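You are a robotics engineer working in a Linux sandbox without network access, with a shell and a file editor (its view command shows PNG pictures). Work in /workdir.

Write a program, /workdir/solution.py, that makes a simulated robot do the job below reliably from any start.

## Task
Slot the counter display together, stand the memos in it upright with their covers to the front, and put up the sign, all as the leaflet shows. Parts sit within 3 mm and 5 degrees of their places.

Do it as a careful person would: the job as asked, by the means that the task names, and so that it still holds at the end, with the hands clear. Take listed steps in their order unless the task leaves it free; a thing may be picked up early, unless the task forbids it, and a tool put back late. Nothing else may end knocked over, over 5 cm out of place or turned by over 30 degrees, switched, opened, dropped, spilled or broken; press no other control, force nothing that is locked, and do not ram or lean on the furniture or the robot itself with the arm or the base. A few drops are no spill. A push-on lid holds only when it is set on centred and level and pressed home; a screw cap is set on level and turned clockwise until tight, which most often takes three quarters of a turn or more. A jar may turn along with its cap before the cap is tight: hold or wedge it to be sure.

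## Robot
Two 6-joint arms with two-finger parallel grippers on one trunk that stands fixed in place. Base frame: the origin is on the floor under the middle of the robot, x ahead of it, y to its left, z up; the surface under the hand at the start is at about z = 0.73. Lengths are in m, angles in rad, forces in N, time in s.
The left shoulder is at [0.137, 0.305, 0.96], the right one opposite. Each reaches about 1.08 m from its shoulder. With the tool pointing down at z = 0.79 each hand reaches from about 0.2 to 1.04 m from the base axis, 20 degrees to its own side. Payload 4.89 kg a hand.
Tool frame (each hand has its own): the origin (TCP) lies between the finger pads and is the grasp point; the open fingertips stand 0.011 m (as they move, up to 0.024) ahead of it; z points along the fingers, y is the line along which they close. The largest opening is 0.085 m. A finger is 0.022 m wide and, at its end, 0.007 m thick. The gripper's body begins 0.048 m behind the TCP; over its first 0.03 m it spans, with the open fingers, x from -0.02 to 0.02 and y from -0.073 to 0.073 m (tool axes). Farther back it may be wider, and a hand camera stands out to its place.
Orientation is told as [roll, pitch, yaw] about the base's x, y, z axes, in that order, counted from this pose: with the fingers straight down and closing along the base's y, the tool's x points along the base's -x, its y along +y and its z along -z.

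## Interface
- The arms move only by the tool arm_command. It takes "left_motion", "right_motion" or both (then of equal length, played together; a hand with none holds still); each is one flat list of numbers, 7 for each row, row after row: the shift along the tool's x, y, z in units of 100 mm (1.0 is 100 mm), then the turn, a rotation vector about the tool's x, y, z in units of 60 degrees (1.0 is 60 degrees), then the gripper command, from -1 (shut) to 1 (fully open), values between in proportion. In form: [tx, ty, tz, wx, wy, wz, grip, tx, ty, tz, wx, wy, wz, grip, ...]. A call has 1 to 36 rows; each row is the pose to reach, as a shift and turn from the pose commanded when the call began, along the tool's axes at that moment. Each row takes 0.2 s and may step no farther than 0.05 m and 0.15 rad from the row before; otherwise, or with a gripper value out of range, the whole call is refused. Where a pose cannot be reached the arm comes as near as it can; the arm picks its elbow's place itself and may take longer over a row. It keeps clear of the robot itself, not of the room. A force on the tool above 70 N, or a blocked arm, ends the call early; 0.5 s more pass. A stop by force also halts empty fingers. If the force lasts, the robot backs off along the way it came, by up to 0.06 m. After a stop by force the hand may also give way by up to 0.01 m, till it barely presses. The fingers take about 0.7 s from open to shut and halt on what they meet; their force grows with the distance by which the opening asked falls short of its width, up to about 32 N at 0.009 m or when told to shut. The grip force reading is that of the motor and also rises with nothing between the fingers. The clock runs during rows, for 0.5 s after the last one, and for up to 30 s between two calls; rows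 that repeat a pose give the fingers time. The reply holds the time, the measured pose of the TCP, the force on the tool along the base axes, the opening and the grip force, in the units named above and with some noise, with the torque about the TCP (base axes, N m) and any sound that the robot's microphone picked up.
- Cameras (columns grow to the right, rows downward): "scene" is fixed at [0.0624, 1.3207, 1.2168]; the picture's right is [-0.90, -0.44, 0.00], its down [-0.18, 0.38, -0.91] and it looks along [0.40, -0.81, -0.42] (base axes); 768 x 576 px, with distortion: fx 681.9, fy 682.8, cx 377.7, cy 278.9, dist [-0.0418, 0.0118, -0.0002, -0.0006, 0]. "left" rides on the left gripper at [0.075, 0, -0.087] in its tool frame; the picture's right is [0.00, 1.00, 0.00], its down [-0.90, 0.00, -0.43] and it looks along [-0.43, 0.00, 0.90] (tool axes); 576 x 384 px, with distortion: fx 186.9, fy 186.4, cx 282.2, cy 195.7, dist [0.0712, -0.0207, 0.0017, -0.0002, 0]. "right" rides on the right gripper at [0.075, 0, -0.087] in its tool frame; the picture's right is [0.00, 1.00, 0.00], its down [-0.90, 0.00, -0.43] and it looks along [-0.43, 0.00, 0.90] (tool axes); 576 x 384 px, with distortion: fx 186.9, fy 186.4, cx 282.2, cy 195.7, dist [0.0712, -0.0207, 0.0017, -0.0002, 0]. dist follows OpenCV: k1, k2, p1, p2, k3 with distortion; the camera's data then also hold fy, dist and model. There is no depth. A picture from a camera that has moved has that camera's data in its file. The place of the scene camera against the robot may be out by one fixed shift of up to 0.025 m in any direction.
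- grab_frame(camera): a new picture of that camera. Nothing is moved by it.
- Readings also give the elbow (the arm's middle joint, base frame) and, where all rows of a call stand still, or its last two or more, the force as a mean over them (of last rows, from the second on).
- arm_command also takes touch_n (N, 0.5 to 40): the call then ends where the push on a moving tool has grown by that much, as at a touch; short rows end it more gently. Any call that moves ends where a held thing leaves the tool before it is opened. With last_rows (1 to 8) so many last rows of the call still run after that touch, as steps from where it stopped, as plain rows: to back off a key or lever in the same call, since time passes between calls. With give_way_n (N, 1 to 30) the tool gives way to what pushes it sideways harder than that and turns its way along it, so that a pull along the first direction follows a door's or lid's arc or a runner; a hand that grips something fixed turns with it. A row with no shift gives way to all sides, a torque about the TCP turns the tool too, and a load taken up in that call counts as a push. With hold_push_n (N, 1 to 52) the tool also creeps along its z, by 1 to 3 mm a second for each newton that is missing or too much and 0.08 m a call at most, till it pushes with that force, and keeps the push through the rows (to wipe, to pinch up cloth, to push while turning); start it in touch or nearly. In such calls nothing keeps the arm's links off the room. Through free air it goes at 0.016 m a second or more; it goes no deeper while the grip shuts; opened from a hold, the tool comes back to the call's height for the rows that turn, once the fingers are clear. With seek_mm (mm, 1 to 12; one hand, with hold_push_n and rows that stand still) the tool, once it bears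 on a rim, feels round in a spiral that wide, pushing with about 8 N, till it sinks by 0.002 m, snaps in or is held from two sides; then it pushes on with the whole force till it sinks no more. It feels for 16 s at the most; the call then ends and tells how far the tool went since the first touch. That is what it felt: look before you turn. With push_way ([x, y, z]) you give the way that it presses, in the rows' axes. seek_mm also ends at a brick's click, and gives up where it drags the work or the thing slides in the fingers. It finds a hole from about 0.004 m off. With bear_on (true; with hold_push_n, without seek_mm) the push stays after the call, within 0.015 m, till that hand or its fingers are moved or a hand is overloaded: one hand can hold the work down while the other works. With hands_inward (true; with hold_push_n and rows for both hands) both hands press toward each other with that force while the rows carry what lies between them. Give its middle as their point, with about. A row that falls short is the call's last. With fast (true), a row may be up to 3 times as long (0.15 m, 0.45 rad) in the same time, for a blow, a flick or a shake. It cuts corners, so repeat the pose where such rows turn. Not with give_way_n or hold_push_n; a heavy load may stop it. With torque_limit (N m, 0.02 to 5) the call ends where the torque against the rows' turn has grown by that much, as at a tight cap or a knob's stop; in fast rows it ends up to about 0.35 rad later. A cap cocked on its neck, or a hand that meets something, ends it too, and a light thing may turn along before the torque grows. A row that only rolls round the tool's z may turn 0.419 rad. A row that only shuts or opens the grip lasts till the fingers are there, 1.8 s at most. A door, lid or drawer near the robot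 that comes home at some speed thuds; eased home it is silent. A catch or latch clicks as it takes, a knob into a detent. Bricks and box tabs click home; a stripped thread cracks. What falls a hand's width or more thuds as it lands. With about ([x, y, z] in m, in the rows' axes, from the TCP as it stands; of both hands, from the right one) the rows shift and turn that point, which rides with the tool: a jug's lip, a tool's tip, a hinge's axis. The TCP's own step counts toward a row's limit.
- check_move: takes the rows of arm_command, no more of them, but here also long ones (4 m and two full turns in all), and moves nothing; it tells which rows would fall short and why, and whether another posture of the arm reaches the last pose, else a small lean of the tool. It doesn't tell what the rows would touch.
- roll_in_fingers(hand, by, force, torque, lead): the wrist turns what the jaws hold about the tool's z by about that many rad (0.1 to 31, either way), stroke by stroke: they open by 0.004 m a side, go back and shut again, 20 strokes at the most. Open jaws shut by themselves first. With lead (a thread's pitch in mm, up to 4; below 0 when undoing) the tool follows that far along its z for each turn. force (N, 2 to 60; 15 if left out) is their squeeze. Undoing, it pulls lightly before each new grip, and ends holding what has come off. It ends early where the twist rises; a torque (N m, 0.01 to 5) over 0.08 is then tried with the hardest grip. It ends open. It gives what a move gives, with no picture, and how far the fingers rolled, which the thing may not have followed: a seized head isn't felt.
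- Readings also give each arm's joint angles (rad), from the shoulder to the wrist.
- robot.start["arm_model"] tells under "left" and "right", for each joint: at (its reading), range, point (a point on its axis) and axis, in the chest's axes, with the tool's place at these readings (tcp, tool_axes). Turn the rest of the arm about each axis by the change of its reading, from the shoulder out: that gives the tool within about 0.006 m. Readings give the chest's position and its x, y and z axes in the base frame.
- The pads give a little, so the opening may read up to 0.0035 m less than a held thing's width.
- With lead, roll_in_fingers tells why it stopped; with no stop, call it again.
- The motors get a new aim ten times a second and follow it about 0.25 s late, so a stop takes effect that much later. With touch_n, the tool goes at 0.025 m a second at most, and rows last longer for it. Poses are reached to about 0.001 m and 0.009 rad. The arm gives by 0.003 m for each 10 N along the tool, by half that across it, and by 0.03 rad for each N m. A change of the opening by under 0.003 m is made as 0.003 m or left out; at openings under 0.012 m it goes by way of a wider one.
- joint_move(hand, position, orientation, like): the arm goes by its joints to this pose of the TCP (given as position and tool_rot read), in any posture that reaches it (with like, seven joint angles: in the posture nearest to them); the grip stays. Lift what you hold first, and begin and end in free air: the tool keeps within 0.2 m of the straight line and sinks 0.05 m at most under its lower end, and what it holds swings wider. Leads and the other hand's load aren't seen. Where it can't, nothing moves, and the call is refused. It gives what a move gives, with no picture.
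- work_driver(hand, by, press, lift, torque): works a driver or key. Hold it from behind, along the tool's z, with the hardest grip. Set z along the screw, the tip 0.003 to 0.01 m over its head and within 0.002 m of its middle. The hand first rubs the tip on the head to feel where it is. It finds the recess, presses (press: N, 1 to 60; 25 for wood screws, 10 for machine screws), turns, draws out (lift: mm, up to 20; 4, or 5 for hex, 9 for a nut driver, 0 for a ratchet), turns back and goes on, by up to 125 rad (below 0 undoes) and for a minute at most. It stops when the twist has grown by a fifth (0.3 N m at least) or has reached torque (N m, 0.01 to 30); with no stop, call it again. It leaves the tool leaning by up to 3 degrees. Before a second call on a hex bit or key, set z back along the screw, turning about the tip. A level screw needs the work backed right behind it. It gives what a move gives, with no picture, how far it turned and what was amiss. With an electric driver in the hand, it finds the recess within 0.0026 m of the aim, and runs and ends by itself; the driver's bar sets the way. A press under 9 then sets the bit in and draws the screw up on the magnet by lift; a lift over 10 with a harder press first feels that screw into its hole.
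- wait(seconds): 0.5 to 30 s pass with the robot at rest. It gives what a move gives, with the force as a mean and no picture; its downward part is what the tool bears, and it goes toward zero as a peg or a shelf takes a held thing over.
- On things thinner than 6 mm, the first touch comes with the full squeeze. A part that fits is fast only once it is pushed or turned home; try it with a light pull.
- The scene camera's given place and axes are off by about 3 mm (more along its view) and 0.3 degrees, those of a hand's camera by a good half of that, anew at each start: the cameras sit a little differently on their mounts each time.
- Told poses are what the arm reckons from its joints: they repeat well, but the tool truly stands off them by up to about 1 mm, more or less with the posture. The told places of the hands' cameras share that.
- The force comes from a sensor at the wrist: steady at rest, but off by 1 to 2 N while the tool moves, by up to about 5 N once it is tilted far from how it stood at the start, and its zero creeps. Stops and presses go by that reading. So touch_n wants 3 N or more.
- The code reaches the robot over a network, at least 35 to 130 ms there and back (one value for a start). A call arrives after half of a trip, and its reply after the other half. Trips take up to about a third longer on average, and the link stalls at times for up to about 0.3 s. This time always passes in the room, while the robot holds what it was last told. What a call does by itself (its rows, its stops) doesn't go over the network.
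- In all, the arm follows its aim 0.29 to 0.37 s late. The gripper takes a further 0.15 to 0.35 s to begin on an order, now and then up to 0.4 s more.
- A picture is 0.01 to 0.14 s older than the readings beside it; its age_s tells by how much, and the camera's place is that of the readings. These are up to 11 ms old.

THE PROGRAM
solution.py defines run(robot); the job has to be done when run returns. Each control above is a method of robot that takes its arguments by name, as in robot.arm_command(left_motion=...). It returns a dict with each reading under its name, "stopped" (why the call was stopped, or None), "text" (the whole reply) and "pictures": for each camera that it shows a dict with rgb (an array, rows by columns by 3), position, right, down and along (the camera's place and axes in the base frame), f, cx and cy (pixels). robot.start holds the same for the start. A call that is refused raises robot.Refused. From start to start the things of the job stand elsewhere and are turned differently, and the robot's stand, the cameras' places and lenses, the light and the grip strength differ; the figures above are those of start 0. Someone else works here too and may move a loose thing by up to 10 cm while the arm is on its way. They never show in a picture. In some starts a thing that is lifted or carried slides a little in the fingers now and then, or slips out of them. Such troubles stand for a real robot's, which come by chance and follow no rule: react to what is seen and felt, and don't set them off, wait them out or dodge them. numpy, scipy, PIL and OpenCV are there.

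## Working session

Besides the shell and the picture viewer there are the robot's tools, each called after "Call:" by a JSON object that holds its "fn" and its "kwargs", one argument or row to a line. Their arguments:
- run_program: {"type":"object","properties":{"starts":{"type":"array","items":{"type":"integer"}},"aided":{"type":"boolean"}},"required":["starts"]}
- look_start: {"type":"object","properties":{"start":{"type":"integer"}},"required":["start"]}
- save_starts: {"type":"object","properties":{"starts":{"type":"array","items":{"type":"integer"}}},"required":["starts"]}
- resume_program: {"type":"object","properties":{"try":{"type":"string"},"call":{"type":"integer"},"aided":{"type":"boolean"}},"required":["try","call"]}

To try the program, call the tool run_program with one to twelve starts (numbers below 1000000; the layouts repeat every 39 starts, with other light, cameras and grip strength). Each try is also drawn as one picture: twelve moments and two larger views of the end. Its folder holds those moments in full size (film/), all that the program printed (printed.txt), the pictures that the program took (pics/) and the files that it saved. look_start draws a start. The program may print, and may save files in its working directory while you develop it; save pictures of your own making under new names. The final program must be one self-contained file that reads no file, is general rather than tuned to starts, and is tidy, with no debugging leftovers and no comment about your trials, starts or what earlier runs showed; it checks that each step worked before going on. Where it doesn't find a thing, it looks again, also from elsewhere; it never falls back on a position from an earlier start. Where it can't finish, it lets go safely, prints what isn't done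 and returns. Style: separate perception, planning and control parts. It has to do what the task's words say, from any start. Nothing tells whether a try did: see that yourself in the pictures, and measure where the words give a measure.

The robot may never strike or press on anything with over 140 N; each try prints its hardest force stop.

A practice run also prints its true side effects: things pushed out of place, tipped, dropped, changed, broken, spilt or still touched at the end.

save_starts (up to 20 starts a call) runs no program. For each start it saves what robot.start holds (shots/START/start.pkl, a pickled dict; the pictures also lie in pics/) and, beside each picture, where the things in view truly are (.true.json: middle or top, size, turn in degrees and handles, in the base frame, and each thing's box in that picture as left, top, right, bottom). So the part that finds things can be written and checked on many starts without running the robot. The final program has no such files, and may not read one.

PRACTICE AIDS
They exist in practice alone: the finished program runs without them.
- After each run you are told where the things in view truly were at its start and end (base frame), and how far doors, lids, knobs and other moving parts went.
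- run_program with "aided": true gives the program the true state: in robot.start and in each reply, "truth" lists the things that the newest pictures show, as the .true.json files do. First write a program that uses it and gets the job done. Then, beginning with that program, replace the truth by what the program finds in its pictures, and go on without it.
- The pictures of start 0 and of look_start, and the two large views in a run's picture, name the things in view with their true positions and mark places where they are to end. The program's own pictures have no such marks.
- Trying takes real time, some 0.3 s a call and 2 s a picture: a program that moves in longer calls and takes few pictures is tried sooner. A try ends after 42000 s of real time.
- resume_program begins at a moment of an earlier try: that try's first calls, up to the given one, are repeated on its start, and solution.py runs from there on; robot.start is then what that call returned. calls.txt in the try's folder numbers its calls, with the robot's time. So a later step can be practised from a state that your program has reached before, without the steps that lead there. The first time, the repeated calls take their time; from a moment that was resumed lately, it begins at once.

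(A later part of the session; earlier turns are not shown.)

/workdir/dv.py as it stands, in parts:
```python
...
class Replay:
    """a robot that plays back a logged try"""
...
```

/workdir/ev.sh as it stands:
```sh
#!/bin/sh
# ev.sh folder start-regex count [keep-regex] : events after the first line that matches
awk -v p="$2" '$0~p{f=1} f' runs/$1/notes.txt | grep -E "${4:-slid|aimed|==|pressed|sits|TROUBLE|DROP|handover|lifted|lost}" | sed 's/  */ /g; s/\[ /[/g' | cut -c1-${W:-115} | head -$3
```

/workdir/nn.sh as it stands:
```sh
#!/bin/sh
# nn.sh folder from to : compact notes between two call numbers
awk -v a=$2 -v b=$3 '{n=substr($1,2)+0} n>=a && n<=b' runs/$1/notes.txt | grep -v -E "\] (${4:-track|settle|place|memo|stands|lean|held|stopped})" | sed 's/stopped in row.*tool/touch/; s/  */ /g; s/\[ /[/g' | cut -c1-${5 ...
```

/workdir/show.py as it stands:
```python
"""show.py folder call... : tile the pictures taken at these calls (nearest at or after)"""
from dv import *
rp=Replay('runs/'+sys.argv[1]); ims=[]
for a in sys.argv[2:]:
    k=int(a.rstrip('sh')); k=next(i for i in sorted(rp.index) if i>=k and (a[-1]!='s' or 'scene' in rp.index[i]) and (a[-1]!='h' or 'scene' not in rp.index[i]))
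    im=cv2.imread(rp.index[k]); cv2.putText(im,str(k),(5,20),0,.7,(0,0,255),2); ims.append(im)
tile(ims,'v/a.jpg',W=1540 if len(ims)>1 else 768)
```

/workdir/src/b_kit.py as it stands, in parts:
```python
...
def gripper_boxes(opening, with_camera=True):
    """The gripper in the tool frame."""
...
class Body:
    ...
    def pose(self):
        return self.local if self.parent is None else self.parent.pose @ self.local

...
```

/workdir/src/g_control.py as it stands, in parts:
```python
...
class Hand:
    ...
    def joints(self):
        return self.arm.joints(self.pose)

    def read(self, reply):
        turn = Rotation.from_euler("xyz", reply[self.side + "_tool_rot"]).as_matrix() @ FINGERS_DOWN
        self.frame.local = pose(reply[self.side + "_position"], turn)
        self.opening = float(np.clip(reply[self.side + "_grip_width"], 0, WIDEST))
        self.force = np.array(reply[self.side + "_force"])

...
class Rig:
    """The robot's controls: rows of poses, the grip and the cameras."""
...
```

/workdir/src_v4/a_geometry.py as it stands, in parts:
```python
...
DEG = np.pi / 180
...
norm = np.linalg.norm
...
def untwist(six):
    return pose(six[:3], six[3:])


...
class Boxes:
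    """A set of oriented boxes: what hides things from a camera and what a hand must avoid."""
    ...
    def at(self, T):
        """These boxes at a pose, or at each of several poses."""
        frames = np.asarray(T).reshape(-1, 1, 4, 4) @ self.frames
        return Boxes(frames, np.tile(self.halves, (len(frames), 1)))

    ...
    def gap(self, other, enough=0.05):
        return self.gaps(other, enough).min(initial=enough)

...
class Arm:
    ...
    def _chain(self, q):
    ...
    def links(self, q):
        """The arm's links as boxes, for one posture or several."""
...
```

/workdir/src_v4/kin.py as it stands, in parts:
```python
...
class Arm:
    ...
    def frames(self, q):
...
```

```bash
cd /workdir && cat > t21.py <<'E'
from dv import *
import re
def rows_of(folder,k):
    rp=Replay(folder); rig=Rig(rp); H={h.side:h for h in rig.hands}
    name,kw,r=rp.log[k]; side=[a for a in kw if a.endswith('motion')][0][:-7]; h=H[side]
    prev=next(rp.log[j][2] for j in range(k-1,-1,-1) if 'left_position' in rp.log[j][2]); h.read(prev)
    R=np.reshape(kw[side+'_motion'],(-1,7)); P=np.array([h.pose@untwist(np.r_[x[:3]*.1,x[3:6]*60*DEG]) for x in R]); h.read(r)
    return h,P,r
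for f,k in (('196',373),('212',58),('215',132)):
    h,P,r=rows_of('runs/016_start'+f,k); q=h.arm.joints(P)
    print(f,h.side,'ended nearest row',np.argmin(norm(P[:,:3,3]-h.pose[:3,3],axis=1))+1,'limits',h.arm.limits.T, 'zero',h.arm.zero)
    for i in range(0,len(P),2):
        L=h.arm.links(q[i]); g=gripper_boxes(h.opening).at(P[i])
        print(i+1,P[i,:3,3],q[i],'gap',[round(1000*g.gap(Boxes(L.frames[j:j+1],L.halves[j:j+1]),.2)) for j in range(5)], h.arm._chain(q[i])[0][1])
E
python3 t21.py
```

```text
196 right ended nearest row 27 limits [[-2.97 -1.66  0.03 -1.15 -2.97 -3.05]
 [ 2.97  1.95  2.86  4.76  2.97  3.05]] zero [-0.   -0.    0.    1.57  1.57 -0.  ]
1 [ 0.37 -0.56  1.16] [-0.79 -0.43  1.88  1.48  1.61 -0.91] gap [200, 200, 62, 51, 51] [ 0.03 -0.2   1.35]
3 [ 0.4  -0.55  1.15] [-0.67 -0.4   1.89  1.58  1.68 -1.03] gap [200, 200, 54, 47, 48] [ 0.02 -0.21  1.35]
5 [ 0.43 -0.54  1.15] [-0.55 -0.36  1.9   1.68  1.75 -1.14] gap [200, 200, 42, 42, 45] [ 0.   -0.23  1.36]
7 [ 0.45 -0.52  1.15] [-0.43 -0.33  1.91  1.78  1.83 -1.26] gap [200, 200, 31, 31, 43] [-0.01 -0.24  1.36]
9 [ 0.48 -0.5   1.15] [-0.31 -0.3   1.92  1.89  1.9  -1.37] gap [200, 200, 39, 29, 41] [-0.02 -0.25  1.37]
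11 [ 0.51 -0.46  1.16] [-0.19 -0.26  1.92  1.99  1.97 -1.48] gap [200, 200, 41, 34, 39] [-0.02 -0.27  1.37]
13 [ 0.53 -0.43  1.16] [-0.07 -0.23  1.93  2.09  2.05 -1.6 ] gap [200, 200, 43, 39, 37] [-0.03 -0.28  1.37]
15 [ 0.54 -0.39  1.17] [ 0.06 -0.2   1.94  2.2   2.12 -1.71] gap [200, 200, 44, 41, 35] [-0.03 -0.29  1.38]
17 [ 0.55 -0.34  1.17] [ 0.18 -0.16  1.95  2.3   2.19 -1.83] gap [200, 200, 43, 37, 34] [-0.03 -0.3   1.38]
19 [ 0.55 -0.29  1.18] [ 0.3  -0.13  1.96  2.4   2.27 -1.94] gap [200, 200, 38, 31, 34] [-0.03 -0.31  1.38]
21 [ 0.55 -0.24  1.18] [ 0.42 -0.1   1.97  2.51  2.34 -2.05] gap [200, 200, 31, 30, 33] [-0.03 -0.31  1.38]
23 [ 0.53 -0.19  1.19] [ 0.54 -0.07  1.98  2.61  2.41 -2.17] gap [200, 200, 26, 26, 33] [-0.03 -0.32  1.38]
25 [ 0.51 -0.14  1.2 ] [ 0.66 -0.03  1.99  2.71  2.49 -2.28] gap [200, 200, 14, 20, 34] [-0.03 -0.32  1.38]
27 [ 0.48 -0.1   1.2 ] [ 0.79  0.    2.    2.82  2.56 -2.4 ] gap [200, 200, -1, 11, 35] [-0.03 -0.33  1.39]
29 [ 0.44 -0.06  1.21] [ 0.91  0.03  2.01  2.92  2.63 -2.51] gap [200, 200, -10, 2, 36] [-0.04 -0.33  1.38]
31 [ 0.44 -0.06  1.18] [ 0.91  0.06  2.05  2.99  2.64 -2.51] gap [200, 200, -7, 2, 36] [-0.03 -0.32  1.38]
33 [ 0.44 -0.06  1.16] [ 0.91  0.1   2.08  3.06  2.64 -2.51] gap [200, 200, -5, 2, 36] [-0.02 -0.3   1.38]
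35 [ 0.44 -0.06  1.14] [ 0.91  0.14  2.11  3.13  2.64 -2.51] gap [200, 200, -2, 2, 36] [-0.01 -0.29  1.38]
212 left ended nearest row 16 limits [[-2.97 -1.66  0.03 -1.15 -2.97 -3.05]
 [ 2.97  1.95  2.86  4.76  2.97  3.05]] zero [ 0.    0.   -0.    1.57  1.57  0.  ]
1 [0.66 0.31 1.17] [-0.04  0.14  1.4   1.71  1.56 -0.04] gap [200, 200, 59, 44, 52] [0.12 0.29 1.38]
3 [0.61 0.36 1.2 ] [-0.15  0.    1.48  1.66  1.54 -0.14] gap [200, 200, 66, 43, 51] [0.08 0.29 1.39]
5 [0.56 0.39 1.21] [-0.25 -0.13  1.57  1.61  1.51 -0.24] gap [200, 200, 61, 43, 50] [0.04 0.28 1.38]
7 [0.5  0.42 1.22] [-0.35 -0.27  1.65  1.56  1.49 -0.34] gap [200, 200, 61, 42, 49] [0.   0.26 1.37]
9 [0.45 0.43 1.22] [-0.46 -0.4   1.74  1.51  1.47 -0.45] gap [200, 200, 68, 42, 48] [-0.03  0.23  1.35]
11 [0.4  0.44 1.22] [-0.56 -0.53  1.82  1.46  1.44 -0.55] gap [200, 200, 76, 42, 47] [-0.05  0.19  1.33]
13 [0.36 0.44 1.2 ] [-0.67 -0.67  1.91  1.41  1.42 -0.65] gap [200, 200, 84, 43, 46] [-0.06  0.15  1.29]
15 [0.32 0.43 1.18] [-0.77 -0.8   1.99  1.36  1.39 -0.75] gap [199, 200, 88, 43, 45] [-0.07  0.11  1.26]
17 [0.3  0.42 1.16] [-0.87 -0.94  2.07  1.31  1.37 -0.85] gap [153, 200, 90, 44, 44] [-0.06  0.07  1.21]
215 left ended nearest row 15 limits [[-2.97 -1.66  0.03 -1.15 -2.97 -3.05]
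 [ 2.97  1.95  2.86  4.76  2.97  3.05]] zero [ 0.   -0.    0.    1.57  1.57  0.  ]
1 [0.21 0.5  1.09] [-1.66 -0.95  2.16  0.98  1.46  2.51] gap [52, 200, 101, 58, 47] [0.23 0.09 1.21]
3 [0.21 0.5  1.11] [-1.66 -0.92  2.09  0.94  1.46  2.51] gap [71, 200, 102, 58, 47] [0.22 0.09 1.22]
5 [0.21 0.5  1.14] [-1.66 -0.9   2.03  0.9   1.46  2.51] gap [88, 200, 102, 58, 47] [0.22 0.1  1.22]
7 [0.21 0.5  1.16] [-1.66 -0.87  1.96  0.85  1.46  2.51] gap [105, 200, 102, 58, 47] [0.22 0.11 1.23]
9 [0.21 0.49 1.17] [-1.6  -0.87  1.93  0.86  1.48  2.45] gap [114, 200, 102, 58, 48] [0.2  0.1  1.23]
11 [0.21 0.48 1.16] [-1.47 -0.89  1.96  0.92  1.52  2.34] gap [116, 200, 101, 57, 50] [0.16 0.08 1.23]
13 [0.21 0.47 1.16] [-1.35 -0.92  1.98  0.98  1.57  2.22] gap [119, 200, 98, 55, 52] [0.12 0.06 1.22]
15 [0.21 0.46 1.15] [-1.22 -0.94  2.01  1.04  1.61  2.1 ] gap [123, 200, 93, 52, 50] [0.07 0.05 1.21]
17 [0.21 0.46 1.15] [-1.1  -0.97  2.03  1.09  1.65  1.99] gap [127, 200, 87, 48, 48] [0.02 0.05 1.2 ]
19 [0.21 0.45 1.15] [-0.97 -0.99  2.06  1.15  1.7   1.87] gap [132, 200, 78, 44, 47] [-0.03  0.05  1.19]
21 [0.21 0.44 1.15] [-0.84 -1.02  2.08  1.21  1.74  1.75] gap [137, 200, 65, 39, 45] [-0.08  0.06  1.18]
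23 [0.21 0.44 1.15] [-0.71 -1.04  2.11  1.27  1.78  1.64] gap [140, 200, 57, 34, 43] [-0.13  0.08  1.17]
25 [0.21 0.43 1.15] [-0.58 -1.06  2.13  1.32  1.83  1.52] gap [144, 200, 52, 38, 42] [-0.18  0.1   1.17]
27 [0.21 0.42 1.16] [-0.46 -1.09  2.16  1.38  1.87  1.41] gap [149, 200, 47, 46, 40] [-0.22  0.13  1.16]
29 [0.21 0.41 1.16] [-0.33 -1.11  2.18  1.44  1.92  1.29] gap [153, 200, 41, 47, 39] [-0.26  0.17  1.15]
31 [0.21 0.41 1.15] [-0.26 -1.14  2.23  1.48  1.94  1.23] gap [144, 200, 42, 47, 38] [-0.28  0.19  1.14]
33 [0.21 0.41 1.12] [-0.27 -1.17  2.29  1.51  1.94  1.23] gap [120, 200, 42, 47, 38] [-0.28  0.19  1.12]
35 [0.21 0.41 1.1 ] [-0.27 -1.21  2.36  1.54  1.94  1.23] gap [95, 200, 43, 47, 38] [-0.29  0.19  1.11]
```

```bash
cd /workdir && python3 show.py 016_start215 120s 131 && ls runs/016_start215 runs/016_start215/film | head -40
```

```text
runs/016_start215:
calls.txt
film
film.png
log.pkl
notes.txt
pics
printed.txt
solution.py
states.pkl

runs/016_start215/film:
00_0s.png
01_24s.png
02_66s.png
03_91s.png
04_99s.png
05_128s.png
06_143s.png
07_161s.png
08_176s.png
09_193s.png
10_236s.png
11_256s.png
```

View /workdir/runs/016_start215/film/11_256s.png

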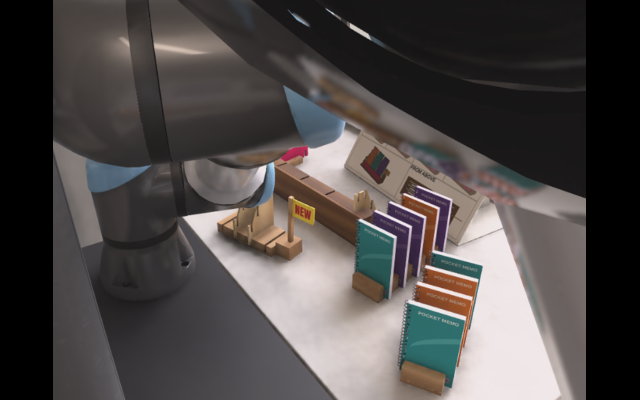

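View /workdir/v/a.jpg

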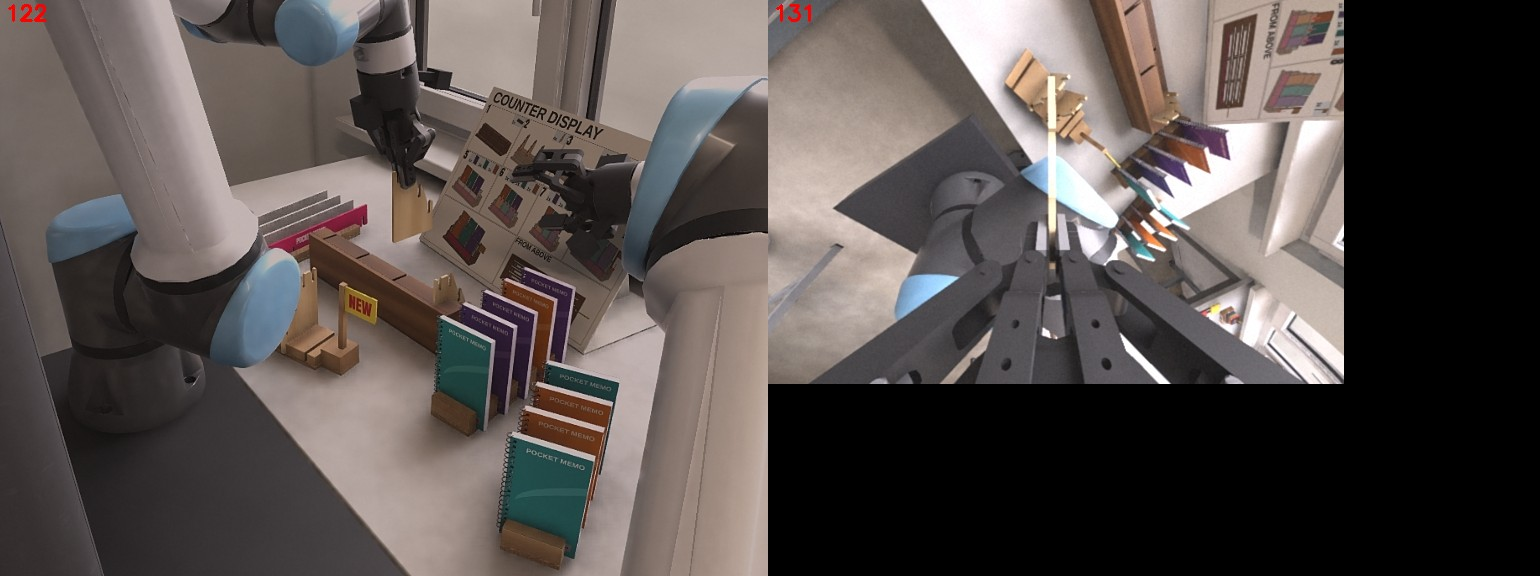

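```bash
cd /workdir && cat runs/016_start207/printed.txt | head -20; ./nn.sh 016_start207 0 135 "settle|memo|place" 200 | head -70
```

```text
rail 2: the part does not sit in its place
rail 2: the rail has left the fingers

                                                                   ~~~~~~~~~~~~~~^^^^^^^^^^^^^^^
  File "solution.py", line 2002, in carry_out
    self.find_fallen(step)
    ~~~~~~~~~~~~~~~~^^^^^^
  File "solution.py", line 1995, in find_fallen
    raise SystemError('dropped')
SystemError: dropped

[0] fingers [-0.54 0.55 -2.44 0.05 0.01 -0.03] 0.82 138
[1] fingers [-0.32 -0.72 -0.35 0.02 0.04 0.02] 0.80 138
[4] STATE 
[25] track short memo rack 0.69 861 [-0.14 1.63 0.14] | 0.71 374 [-0.1 0.5 -0.8] | 0.67 487 [-0.1 0.4 -0.3]
[29] track long memo rack 0.70 918 [-1.49 -1.06 0.92] | 0.75 461 [-0.3 0.5 0.1] | 0.65 457 [-0.3 0.5 0.1]
[33] track upright rack 0.57 2155 [0.67 -1.67 -0.02] | 0.56 1077 [-0.1 0.2 -0.4] | 0.58 1078 [-0.1 0.2 -0.4]
[37] track base 0.73 1360 [3.02 0.92 0. ] | 0.72 901 [0.1 1.3 -0.1] | 0.74 459 [0.1 1.3 -0.1]
[42] track rail rack 0.60 808 [1.62 -1.62 0.26] | 0.57 966 [-0.1 0.1 -0.5] | 0.61 947 [0.2 0.3 -0.3]
[42] track long memo rack 0.70 2144 [2.82 -0.73 0.55] | 0.75 461 [-0.3 1.3 0.2] | 0.65 458 [-0.3 1.3 0.2] | 0.66 692 [-0.3 1.3 0.2]
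[42] track short memo rack 0.70 1040 [0.11 0. 0. ] | 0.68 487 [-0.2 0.2 -0.2] | 0.71 374 [-0.1 0.6 -0.7] | 0.77 164 [-0.2 0.2 -0.2]
[42] colours [-73.34 -55.88 -52.06 54.47 56.95 60.31 207.98 209.49 209.81]
[42] lettering 0.07 0.02
[42] mounts [-0.72 2.05 -2.45 0.25 -0.1 0.11] [-0.7 -0.28 0.09 0.06 -0.05 -0.14] 0.62 21313
[42] found ra [989. 149. -34.] 0.57 lo [607. -275. 36.] 0.62 sh [531. -418. -173.] 0.59 up [684. -28. -30.] 0.57 ba [817. -131. -126.] 0.65 le [958. -244. -140.] 0.44
[44] scene camera [21.07 -3.49 -1.55 -0.1 -0.12 -0.28] 0.74 3716
[44] STATE 
[44] base move 18.53 11.79 [4.65 -40.47 23.81]
[44] shift right [0. 25.8 72.66 0. 180. 0. ] [4.65 -40.47 0. 0. 0. 23.81]
[47] track base 0.81 458 [0.23 -0.06 0.06] | 0.81 458 [0. 0. -0.1]
[47] stands 0.63/364 0.86/563 0.86/246 0.66/1764 0.76/1374 0.30/202
[49] track base 0.78 293 [0.08 0.01 -0.05] | 0.78 293 [-0. 0.2 -0.4]
[52] gripped 36.70 [-1.2 0.1 1.4] [0.55 -0.09 0.46 0.23 -0.23 -0. ]
[59] track base 0.80 762 [0.52 0.63 0.09] | 0.76 327 [-0. 0.1 -0.1] | 0.82 435 [0. -0.3 -0.6]
[59] STATE 
[59] == upright 1 right [10.58 -0. 101.89 179.56 -0. 12.56]
[63] track upright rack 0.60 966 [0.19 -0.54 0.36] | 0.60 966 [-0. 0.1 -0.4]
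[63] stands 0.63/612 0.86/751 0.86/222 0.65/1812 0.74/1301 0.31/166
[65] track upright rack 0.62 826 [-0.08 0.53 -0.06] | 0.62 826 [-0.1 0.3 -0.9]
[65] lean [0.16 0.03 0. 1.43 0.01 -0.16]
[69] gripped 4.10 [-0.2 -0.4 -0.2] [-0.03 -0.21 -0.22 -0.27 0.03 -0.11]
[71] lifted [-0.1 -0.1 -0.5] 0.59 688 0.51 719
[72] watcher [-49.4 219.76 229.26]
[76] track base 0.74 1402 [-0.27 0.1 -0. ] | 0.73 483 [0. 0. -0.3] | 0.70 482 [0. -1.8 -0.5] | 0.78 437 [0.1 -0.1 -1. ]
[76] stands 0.58/980 0.78/862 0.76/73 0.62/432 0.74/1402 0.37/299
[76] locate upright 0.68 0.64 [-0.16 0.03 0.65 -0.02 0.14 0.09] 0.65/99 0.66/177 0.72/126
[76] held 0.76 [-0.01 -0.01 0.06 -0.03 0.06 0.04] [0.33 0.14 0.19 0.09 0.1 0.17]
[80] track base 0.74 1425 [0.12 -0.15 -0.01] | 0.74 476 [0. 0. -0.3] | 0.70 526 [-0.4 -1.5 -0.7] | 0.79 423 [-0. -0.2 -0.9]
[80] stands 0.60/968 0.78/666 0.57/40 0.65/341 0.74/1425 0.37/298
[80] locate upright 0.68 0.64 [0.5 -0.08 0.07 0.07 -0.25 0.06] 0.64/99 0.67/167 0.73/136
[80] held 0.55 [0.15 -0.01 -0.13 -0.03 -0.05 0.08] [0.33 0.14 0.19 0.09 0.11 0.17]
[82] aimed (0, 0) [-0.67 -0.07 -0.26 -0.02 0.15 0.01]
[86] track base 0.73 1425 [0.05 0.26 -0.02] | 0.74 436 [-0.1 0.1 -0.5] | 0.69 602 [-0.4 -1.8 0.2] | 0.77 387 [-0.4 -0. -0.9]
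[86] locate upright 0.71 0.67 [-0.24 -0.01 -0.76 0.05 0.11 0.06] 0.65/86 0.71/168 0.73/134
[86] held 0.86 [0.04 -0.01 -0.08 0. -0.01 0.07] [0.33 0.14 0.19 0.1 0.11 0.17]
[86] slid False 45.00 [-0.62 0.09 46.71 0.14 -1.36 0.18] [-1. 0.1 2.9] 0.86
[90] track base 0.72 1393 [-0.04 -0.04 0.02] | 0.74 368 [-0.1 0.1 -0.4] | 0.68 643 [-0.5 -1.8 -0.2] | 0.78 382 [-0.2 -0. -1. ]
[90] locate upright 0.69 0.65 [-0.64 0.04 0.27 -0.14 0.44 0.06] 0.65/68 0.67/151 0.74/98
[90] held 0.85 [-0.02 -0. 0.06 0. 0.01 0.05] [0.34 0.14 0.21 0.12 0.14 0.17]
[90] slid False 22.00 [0.03 -0.14 21.53 -0.11 -0.91 0.27] [0.1 -0.3 3.1] 0.85
[94] track base 0.72 1339 [-0.18 0. 0.01] | 0.76 354 [-0.1 0.1 -0.4] | 0.67 611 [-0.4 -1.7 -0.3] | 0.78 374 [-0.1 0.1 -0.9]
[94] locate upright 0.72 0.68 [-0.59 -0.03 0.05 0.01 0.37 -0.05] 0.65/62 0.72/132 0.76/91
[94] held 0.66 [-0.21 -0. 0.03 -0.01 0.16 -0.03] [0.35 0.14 0.2 0.13 0.15 0.17]
[94] slid False 11.00 [0.47 -0.04 10.79 0.17 -1.08 0.64] [0.3 -0.2 3.3] 0.66
[98] track base 0.73 1234 [0.22 -0.07 -0.01] | 0.76 324 [-0.1 0.1 -0.4] | 0.69 552 [-0.4 -1.7 -0.5] | 0.77 358 [-0.2 -0.1 -0.7]
[98] locate upright 0.69 0.65 [-0.9 -0.02 -0.08 -0.02 0.45 -0.02] 0.66/54 0.64/128 0.77/96
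[98] held 0.98 [-0.09 -0.01 -0.03 -0.02 0.07 -0.02] [0.35 0.14 0.21 0.14 0.14 0.17]
[98] slid False -4.00 [-0.32 -0.02 -0.31 0.02 0.25 0.48] [-1. -0.9 7.2] 0.98
[103] track base 0.71 1827 [-0.04 0.01 0.01] | 0.71 486 [-0.1 0. -0.3] | 0.67 837 [-0.8 -1.6 -0.1] | 0.78 504 [-0.1 0. -1.1]
[103] locate upright 0.69 0.65 0.61 [0.07 -0.06 -0.01 -0.03 -0.03 -0.03] 0.64/96 0.66/155 0.77/111
[103] sits upright 0.69 [-0.05 0. -0.22] -0.16 [-0.15 0.11 0.29]
[103] STATE 
[103] == upright 2 right [27. 0. 101.85 0. 180. 0. ]
[107] track upright rack 0.62 852 [0.49 -1.03 -0.32] | 0.62 852 [0. 0. -0.1]
[107] stands 0.59/639 0.77/1063 0.82/267 0.67/1593 0.72/1314 0.30/168
[109] track upright rack 0.66 835 [-0.1 0.11 -0.05] | 0.66 835 [-0. 0. -0.]
[109] lean [-0.16 0.21 0. 1.53 0.01 0. ]
[112] gripped 4.10 [0. 0.4 -0.4] [0.36 -0.33 0.34 -0.17 -0.29 -0.18]
[114] lifted [-0.6 0. -0.6] 0.65 708 0.59 711
[115] watcher [-167.64 181.83 198.46]
[119] track base 0.74 1949 [0.89 0.12 0.05] | 0.72 829 [0.1 0.1 -0.5] | 0.71 544 [1. -0.9 1.5] | 0.78 576 [-0.3 -0.5 -0.9]
```

View /workdir/runs/016_start207/film.png

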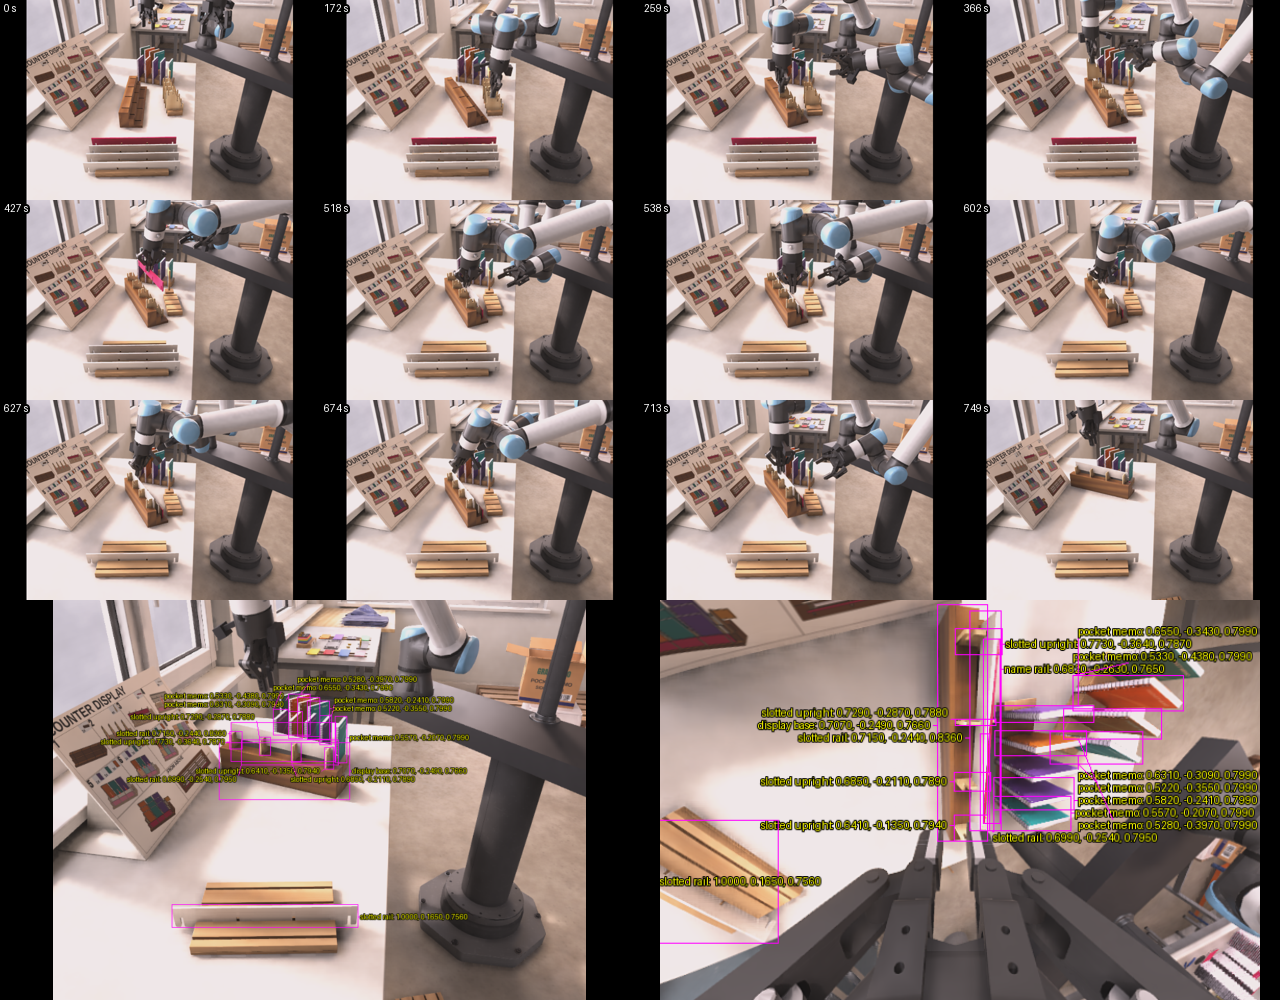

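```bash
cd /workdir && ./ev.sh 016_start207 '== rail 1' 70 'slid|aimed|==|pressed|sits|TROUBLE|DROP|handover|lifted|lost|stopped|watcher|gripped|lean|locate rail'
```

```text
[290] == rail 1 left [-13.68 0. 47.37 177.27 -0. 31.26]
[296] lean [-0. 0.11 -0. -0.05 0. 0.05]
[301] gripped 4.10 [0.5 -2. 2.1] [0.29 0.62 0.29 0.17 0.23 0.15]
[303] lifted [0.6 -1.1 0. ] 0.50 340 0.44 377
[304] watcher [-10.43 -246.57 147.22]
[309] locate rail 0.55 0.51 [0.52 0.3 0.73 -0.21 -0.3 0.18] 0.43/62 0.52/234 0.64/170
[313] locate rail 0.51 0.49 [0.15 0.05 -0.4 -0.01 -0.14 0.07] 0.53/61 0.47/234 0.57/129
[316] aimed (0, 0) [-0.03 -0.14 -0.1 0.27 0.17 0.15]
[320] locate rail 0.59 0.57 [0.05 0.02 -0.4 -0.18 0.26 0.07] 0.54/61 0.63/230 0.51/95
[320] slid False 28.00 [-0.37 -0.22 27.67 -0.13 0.49 0.14] [-1. -1.5 2.2] 1.12
[324] locate rail 0.62 0.57 [0.36 -0.16 0.17 0.04 0.29 -0.12] 0.59/60 0.65/212 0.57/86
[324] slid False 14.00 [0.27 -0.31 14.25 -0.05 1.04 0.09] [-0.9 -2.8 1.8] 1.08
[328] locate rail 0.61 0.59 [-1. -0.07 0.44 -0.08 1.06 0.05] 0.59/57 0.61/198 0.63/79
[328] slid False 4.00 [0.19 -0.42 4.95 -0.3 1.6 0.1 ] [-1.4 -3.6 2.5] 3.27
[333] locate rail 0.57 0.53 0.48 [-0.1 0.15 0.04 0.23 0.07 -0.01] 0.51/101 0.62/204 0.54/115
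[333] sits rail 0.57 [0.56 -0.07 4.5 ] 9.19 [-0.12 1.86 0.01]
[336] pressed left 14 [-88. 0. 63.66] False -7.90 [-2. 1.3 13. ]
[340] locate rail 0.53 0.63 0.56 [0.22 0.1 -1.86 -0.85 -1.69 -0.19] 0.76/105 0.56/168 0.75/107
[340] sits rail 0.63 [-0.06 -0.33 1.32] 1.82 [-2.6 0.16 0.01]
[343] pressed left 14 [-15.42 3.8 64.96] False -2.40 [-2.1 0.4 11.2]
[347] locate rail 0.64 0.61 0.57 [-0.13 0.02 0.06 -0.03 -0.05 -0.01] 0.59/102 0.59/161 0.80/69
[347] sits rail 0.64 [-0.49 -0.3 1.5 ] 1.82 [-2.83 -0.08 -0.08]
[347] == rail 2 left [-3.68 0. 46.93 0. 152. 0. ]
[354] lean [-0.01 -0.25 0. 0.15 0. 0.03]
[357] gripped 4.10 [0.3 -2.2 1.8] [0.64 -0.29 1.61 0.24 -0.02 -0.08]
[359] lifted [1.4 -2.2 -0.4] 0.64 267 0.60 282
[360] watcher [53.82 -239.97 131.99]
[364] locate rail 0.55 0.51 [0.42 -0.21 0.66 0.35 -0.16 0.11] 0.75/54 0.49/232 0.58/155
[368] locate rail 0.61 0.57 [0.85 -0.02 -0.13 -0.07 0.03 0. ] 0.84/57 0.57/231 0.58/149
[369] aimed (0, 0) [0.41 0.47 -0.6 -0.1 0.08 -0. ]
[373] locate rail 0.61 0.57 [0.15 0. 0. 0.14 -0.19 0.05] 0.79/56 0.56/223 0.63/131
[373] slid False 28.00 [0.77 0.61 28.75 0.23 -0.32 0.02] [-0.7 -2.4 3.8] 0.54
[377] locate rail 0.62 0.58 [-0.45 -0.11 -0.02 -0.07 0.6 -0.02] 0.75/67 0.59/206 0.58/107
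[377] slid False 14.00 [0.51 0.6 16.88 0.15 0.36 0.01] [-1.3 -2.2 6.3] 1.60
[378] stopped stopped in row 9 (left hand): the force on the tool changed by as much as was asked; the commanded po
[381] locate rail 0.52 0.59 [-1.28 0.04 0.2 0.03 2.7 -0.06] 0.68/69 0.61/203 0.62/100
[381] slid True -4.00 [-0.29 0.58 10.19 0.08 2.8 -0. ] [-0.7 -2.2 0.7] 7.07
[386] locate rail 0.58 0.54 0.48 [-0.04 -0.01 0.03 -0.01 0.01 -0.02] 0.57/114 0.61/222 0.53/140
[386] sits rail 0.58 [0.6 0.44 10.29] 17.39 [0.09 2.81 -0.14]
[389] pressed left 14 [-81.42 3.8 64.96] False -15.80 [-0.3 0.4 9.1]
[393] locate rail 0.34 0.49 0.47 [1.3 -0.79 -7.61 -0.71 -3.19 0.02] 0.69/102 0.49/165 0.48/181
[393] sits rail 0.49 [0.19 -0.07 1.67] 2.23 [-1.78 -0.19 0.01]
[396] pressed left 14 [25.51 2.03 65.78] False -2.75 [0.1 0.8 9.1]
[400] locate rail 0.57 0.50 0.49 [0.01 0. -0.33 -0.21 -0.16 -0.03] 0.70/130 0.58/164 0.46/165
[400] sits rail 0.57 [0.23 -0.22 0.77] 2.33 [-2.49 -0.58 -0.12]
[403] pressed left 14 [74.22 -1.61 65.9 ] False -2.54 [-0.2 0.1 10.2]
[407] locate rail 0.57 0.53 0.49 [0.03 0.03 -0.1 -0.1 0.03 -0. ] 0.62/122 0.62/163 0.49/163
[407] sits rail 0.57 [0.23 -0.46 0.61] 2.18 [-2.39 -0.58 -0.16]
[410] pressed left 18 [74.22 -1.61 65.9 ] False -2.39 [-0.1 0.3 9.7]
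[414] locate rail 0.57 0.53 0.49 [0.01 0.02 -0.11 -0.11 0.03 0. ] 0.63/122 0.61/163 0.49/163
[414] sits rail 0.57 [0.17 -0.52 0.57] 2.11 [-2.5 -0.57 -0.17]
[417] pressed left 18 [74.22 -1.61 65.9 ] False -2.33 [-0.5 0. 9.6]
[421] locate rail 0.58 0.54 0.50 [0.01 0.01 -0.04 -0.06 0.02 0.01] 0.64/122 0.63/163 0.49/164
[421] sits rail 0.58 [0.19 -0.51 0.6 ] 2.09 [-2.61 -0.55 -0.15]
[424] pressed left 22 [74.22 -1.61 65.9 ] False -2.33 [0.4 0.6 13.6]
[428] locate rail 0.58 0.54 0.49 [0.01 0.02 -0.08 -0.07 0.02 0.01] 0.61/121 0.62/163 0.50/159
[428] sits rail 0.58 [0.18 -0.52 0.55] 2.13 [-2.74 -0.58 -0.14]
[431] pressed left 26 [74.22 -1.61 65.9 ] False -2.32 [0.1 -0.1 14.8]
[435] locate rail 0.58 0.54 0.49 [0.02 0.02 -0.05 -0.07 0.01 0. ] 0.62/119 0.63/163 0.50/159
[435] sits rail 0.58 [0.18 -0.52 0.56] 2.19 [-2.89 -0.59 -0.15]
[438] pressed left 30 [74.22 -1.61 65.9 ] False -2.45 [-1.1 0.4 15.5]
[442] locate rail 0.58 0.54 0.50 [0.02 0.01 -0.08 -0.11 0.03 0.01] 0.63/120 0.62/162 0.50/155
[442] sits rail 0.58 [0.16 -0.49 0.53] 2.12 [-2.99 -0.57 -0.12]
[442] TROUBLE rail 2 the part does not sit in its place
[444] == rail 2 right [0. 0. 47.85 0. 180. 0. ]
[451] lean [-0. 0.08 0.03 -0.34 -0.01 0.06]
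[454] gripped 4.10 [-0.4 0.2 0.4] [0.32 0.03 0.66 0.22 0.06 -0.17]
[456] lifted [-0.4 0. -10.6] 0.64 587 0.28 511
[457] watcher [-67.55 -213.87 181.26]
[461] lost base 0.26 2205
```

```bash
cd /workdir && for n in 210 212 229; do echo "=== $n"; grep -E "sits|pressed|TROUBLE|==|base move" runs/016_start$n/notes.txt | sed 's/  */ /g; s/\[ /[/g' | cut -c1-120 | awk '/TROUBLE.*no hand/{c++; if(c>1) next} {print}' | tail -22; done
```

```text
=== 210
[322] pressed left 14 [-66. 0. 63.66] False -2.87 [-2.2 1.1 11.2]
[326] sits name rail 0.59 [-0.14 0.02 0.38] 0.40 [0.15 0.01 0.08]
[326] == rail 1 left [-4.16 0. 46.65 173.03 -0. 49.61]
[359] sits rail 0.69 [0.17 -0.54 30.61] 35.43 [-1.5 1.89 0.08]
[362] pressed left 14 [-88. -0. 63.66] False -17.54 [0. 0.4 3.4]
[366] sits rail 0.62 [-1.21 -1.43 16.35] 17.94 [-5.64 -0.51 -0.06]
[369] pressed left 14 [66. -0. 63.66] False -13.09 [-0.4 -2. 10.3]
[373] sits rail 0.66 [-0.82 -1.95 6.74] 12.60 [-9.4 2.11 -0.09]
[376] pressed left 14 [-88. -0. 63.66] True -8.79 [-0.1 -0.3 2.5]
[380] sits rail 0.66 [-1.51 -2.98 1.79] 2.79 [-10.34 0.13 -0.05]
[383] pressed left 18 [-11. 0. 63.66] False -0.57 [-4.7 1. 15.3]
[387] sits rail 0.72 [-1.55 -3.41 1.59] 2.40 [-11.32 0.02 -0.06]
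[390] pressed left 18 [-0. 0. 63.66] False -0.40 [-2.6 -1.2 13.3]
[394] sits rail 0.73 [-1.72 -3.7 1.65] 2.55 [-12.35 0.02 -0.08]
[397] pressed left 22 [0. -0. 63.66] False -0.50 [-4.5 0.9 17.2]
[401] sits rail 0.73 [-1.85 -3.8 1.62] 2.60 [-13.14 0.01 -0.1 ]
[404] pressed left 26 [0. -0. 63.66] False -0.43 [-5. 0.8 20.4]
[408] sits rail 0.73 [-2.01 -3.98 1.62] 2.71 [-13.88 0.02 -0.1 ]
[411] pressed left 30 [-0. 0. 63.66] False -0.41 [-5.5 0.9 21.8]
[415] sits rail 0.71 [-2.1 -4.13 1.63] 2.84 [-14.23 0.05 -0.05]
[415] TROUBLE rail 1 the part does not sit in its place
[417] TROUBLE rail 1 no hand can bring the part to its seat
=== 212
[296] == upright 4 left [18.14 0. 101.94 -0. -168. -0. ]
[340] sits upright 0.69 [0.14 -0.37 0.3 ] 0.42 [0.21 0.25 -0.18]
[340] == name rail left [-14.19 0. 47.17 0. 156. 0. ]
[386] sits name rail 0.72 [1.11 0.66 33.57] 39.69 [-0.82 2.42 -0.02]
[389] pressed right 14 [-88. -0. 63.66] False -17.80 [0.3 -2.1 6.3]
[393] sits name rail 0.64 [0.11 -0.77 10.5 ] 16.03 [-3.56 2.13 -0.04]
[396] pressed right 14 [-88. 0. 63.66] True -13.02 [0.8 0.3 0.5]
[400] sits name rail 0.76 [-0.96 -1.69 -4.51] -4.12 [-1.83 0.13 -0.1 ]
[403] pressed right 14 [0. 0. 63.66] True 4.87 [0.8 0.8 0.4]
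[407] sits name rail 0.77 [-1.09 -2.04 -4.95] -4.60 [-1.78 0.11 -0.1 ]
[410] pressed right 18 [-0. 0. 63.66] True 5.41 [0.9 0.4 3.2]
[414] sits name rail 0.78 [-1.39 -2.34 -5.04] -4.68 [-2.34 0.1 -0.09]
[417] pressed right 18 [-0. -0. 63.66] True 5.41 [0.6 0.1 1.9]
[421] sits name rail 0.86 [-1.61 -2.43 -4.94] -4.56 [-2.92 0.1 -0.11]
[424] pressed right 22 [-0. -0. 63.66] True 5.23 [0.8 0.1 1.5]
[428] sits name rail 0.86 [-1.71 -2.77 -5.09] -4.78 [-2.71 0.08 -0.11]
[432] pressed right 26 [-0. -0. 63.66] True 5.68 [0. 0.2 2.3]
[436] sits name rail 0.85 [-1.7 -2.71 -5.07] -4.76 [-3.08 0.07 -0.11]
[439] pressed right 30 [0. 0. 63.66] True 5.47 [0.2 0.3 2.5]
[443] sits name rail 0.86 [-1.7 -2.6 -4.97] -4.64 [-3.4 0.08 -0.13]
[443] TROUBLE name rail the part does not sit in its place
[445] TROUBLE name rail no hand can bring the part to its seat
=== 229
[421] pressed left 18 [-7.49 -2.03 65.78] False -1.83 [-3.8 -0.7 14.1]
[425] sits rail 0.57 [0.02 -0.04 0.38] 0.82 [1.72 0.15 0. ]
[425] == rail 3 left [-29.61 0. 49.07 0. 140. -0. ]
[463] sits rail 0.66 [0.16 -1.01 5.3 ] 9.35 [-2.6 1.56 0.03]
[466] pressed left 14 [-87.63 -0.21 66.09] False -7.03 [-5.1 0.8 13.1]
[470] sits rail 0.61 [0.24 -0.78 1.23] 1.40 [-3.77 0.01 -0.15]
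[473] pressed left 14 [0.37 -0.21 66.09] False -0.43 [-0.8 -3.1 6.4]
[477] sits rail 0.66 [0.07 -1.38 1.38] 2.01 [-5.78 0.14 -0.16]
[480] pressed left 14 [-21.63 -0.21 66.09] False -1.01 [-3.1 0.8 12.4]
[484] sits rail 0.66 [0.24 -1.51 1.42] 2.04 [-5.78 0.13 -0.15]
[487] pressed left 18 [-21.63 -0.21 66.09] False -0.94 [-3. 1.3 14. ]
[491] sits rail 0.66 [0.1 -1.61 1.36] 1.98 [-5.77 0.13 -0.15]
[494] pressed left 18 [-21.63 -0.21 66.09] False -0.78 [-3. 0.8 12.1]
[498] sits rail 0.67 [-0.01 -1.67 1.36] 1.98 [-5.83 0.13 -0.1 ]
[501] pressed left 22 [-21.63 -0.21 66.09] False -0.78 [-5.7 -1.2 15.1]
[505] sits rail 0.67 [0.05 -1.62 1.41] 2.02 [-5.96 0.12 -0.06]
[508] pressed left 26 [-10.63 -0.21 66.09] False -0.99 [-4.1 -0.7 16.5]
[512] sits rail 0.67 [-0.11 -1.47 1.48] 2.14 [-6.69 0.12 0. ]
[515] pressed left 30 [-10.63 -0.21 66.09] False -0.71 [-3.9 -2.4 15.5]
[519] sits rail 0.68 [-0.17 -1.28 1.48] 2.19 [-6.92 0.13 -0.04]
[519] TROUBLE rail 3 the part does not sit in its place
[521] TROUBLE rail 3 no hand can bring the part to its seat
```

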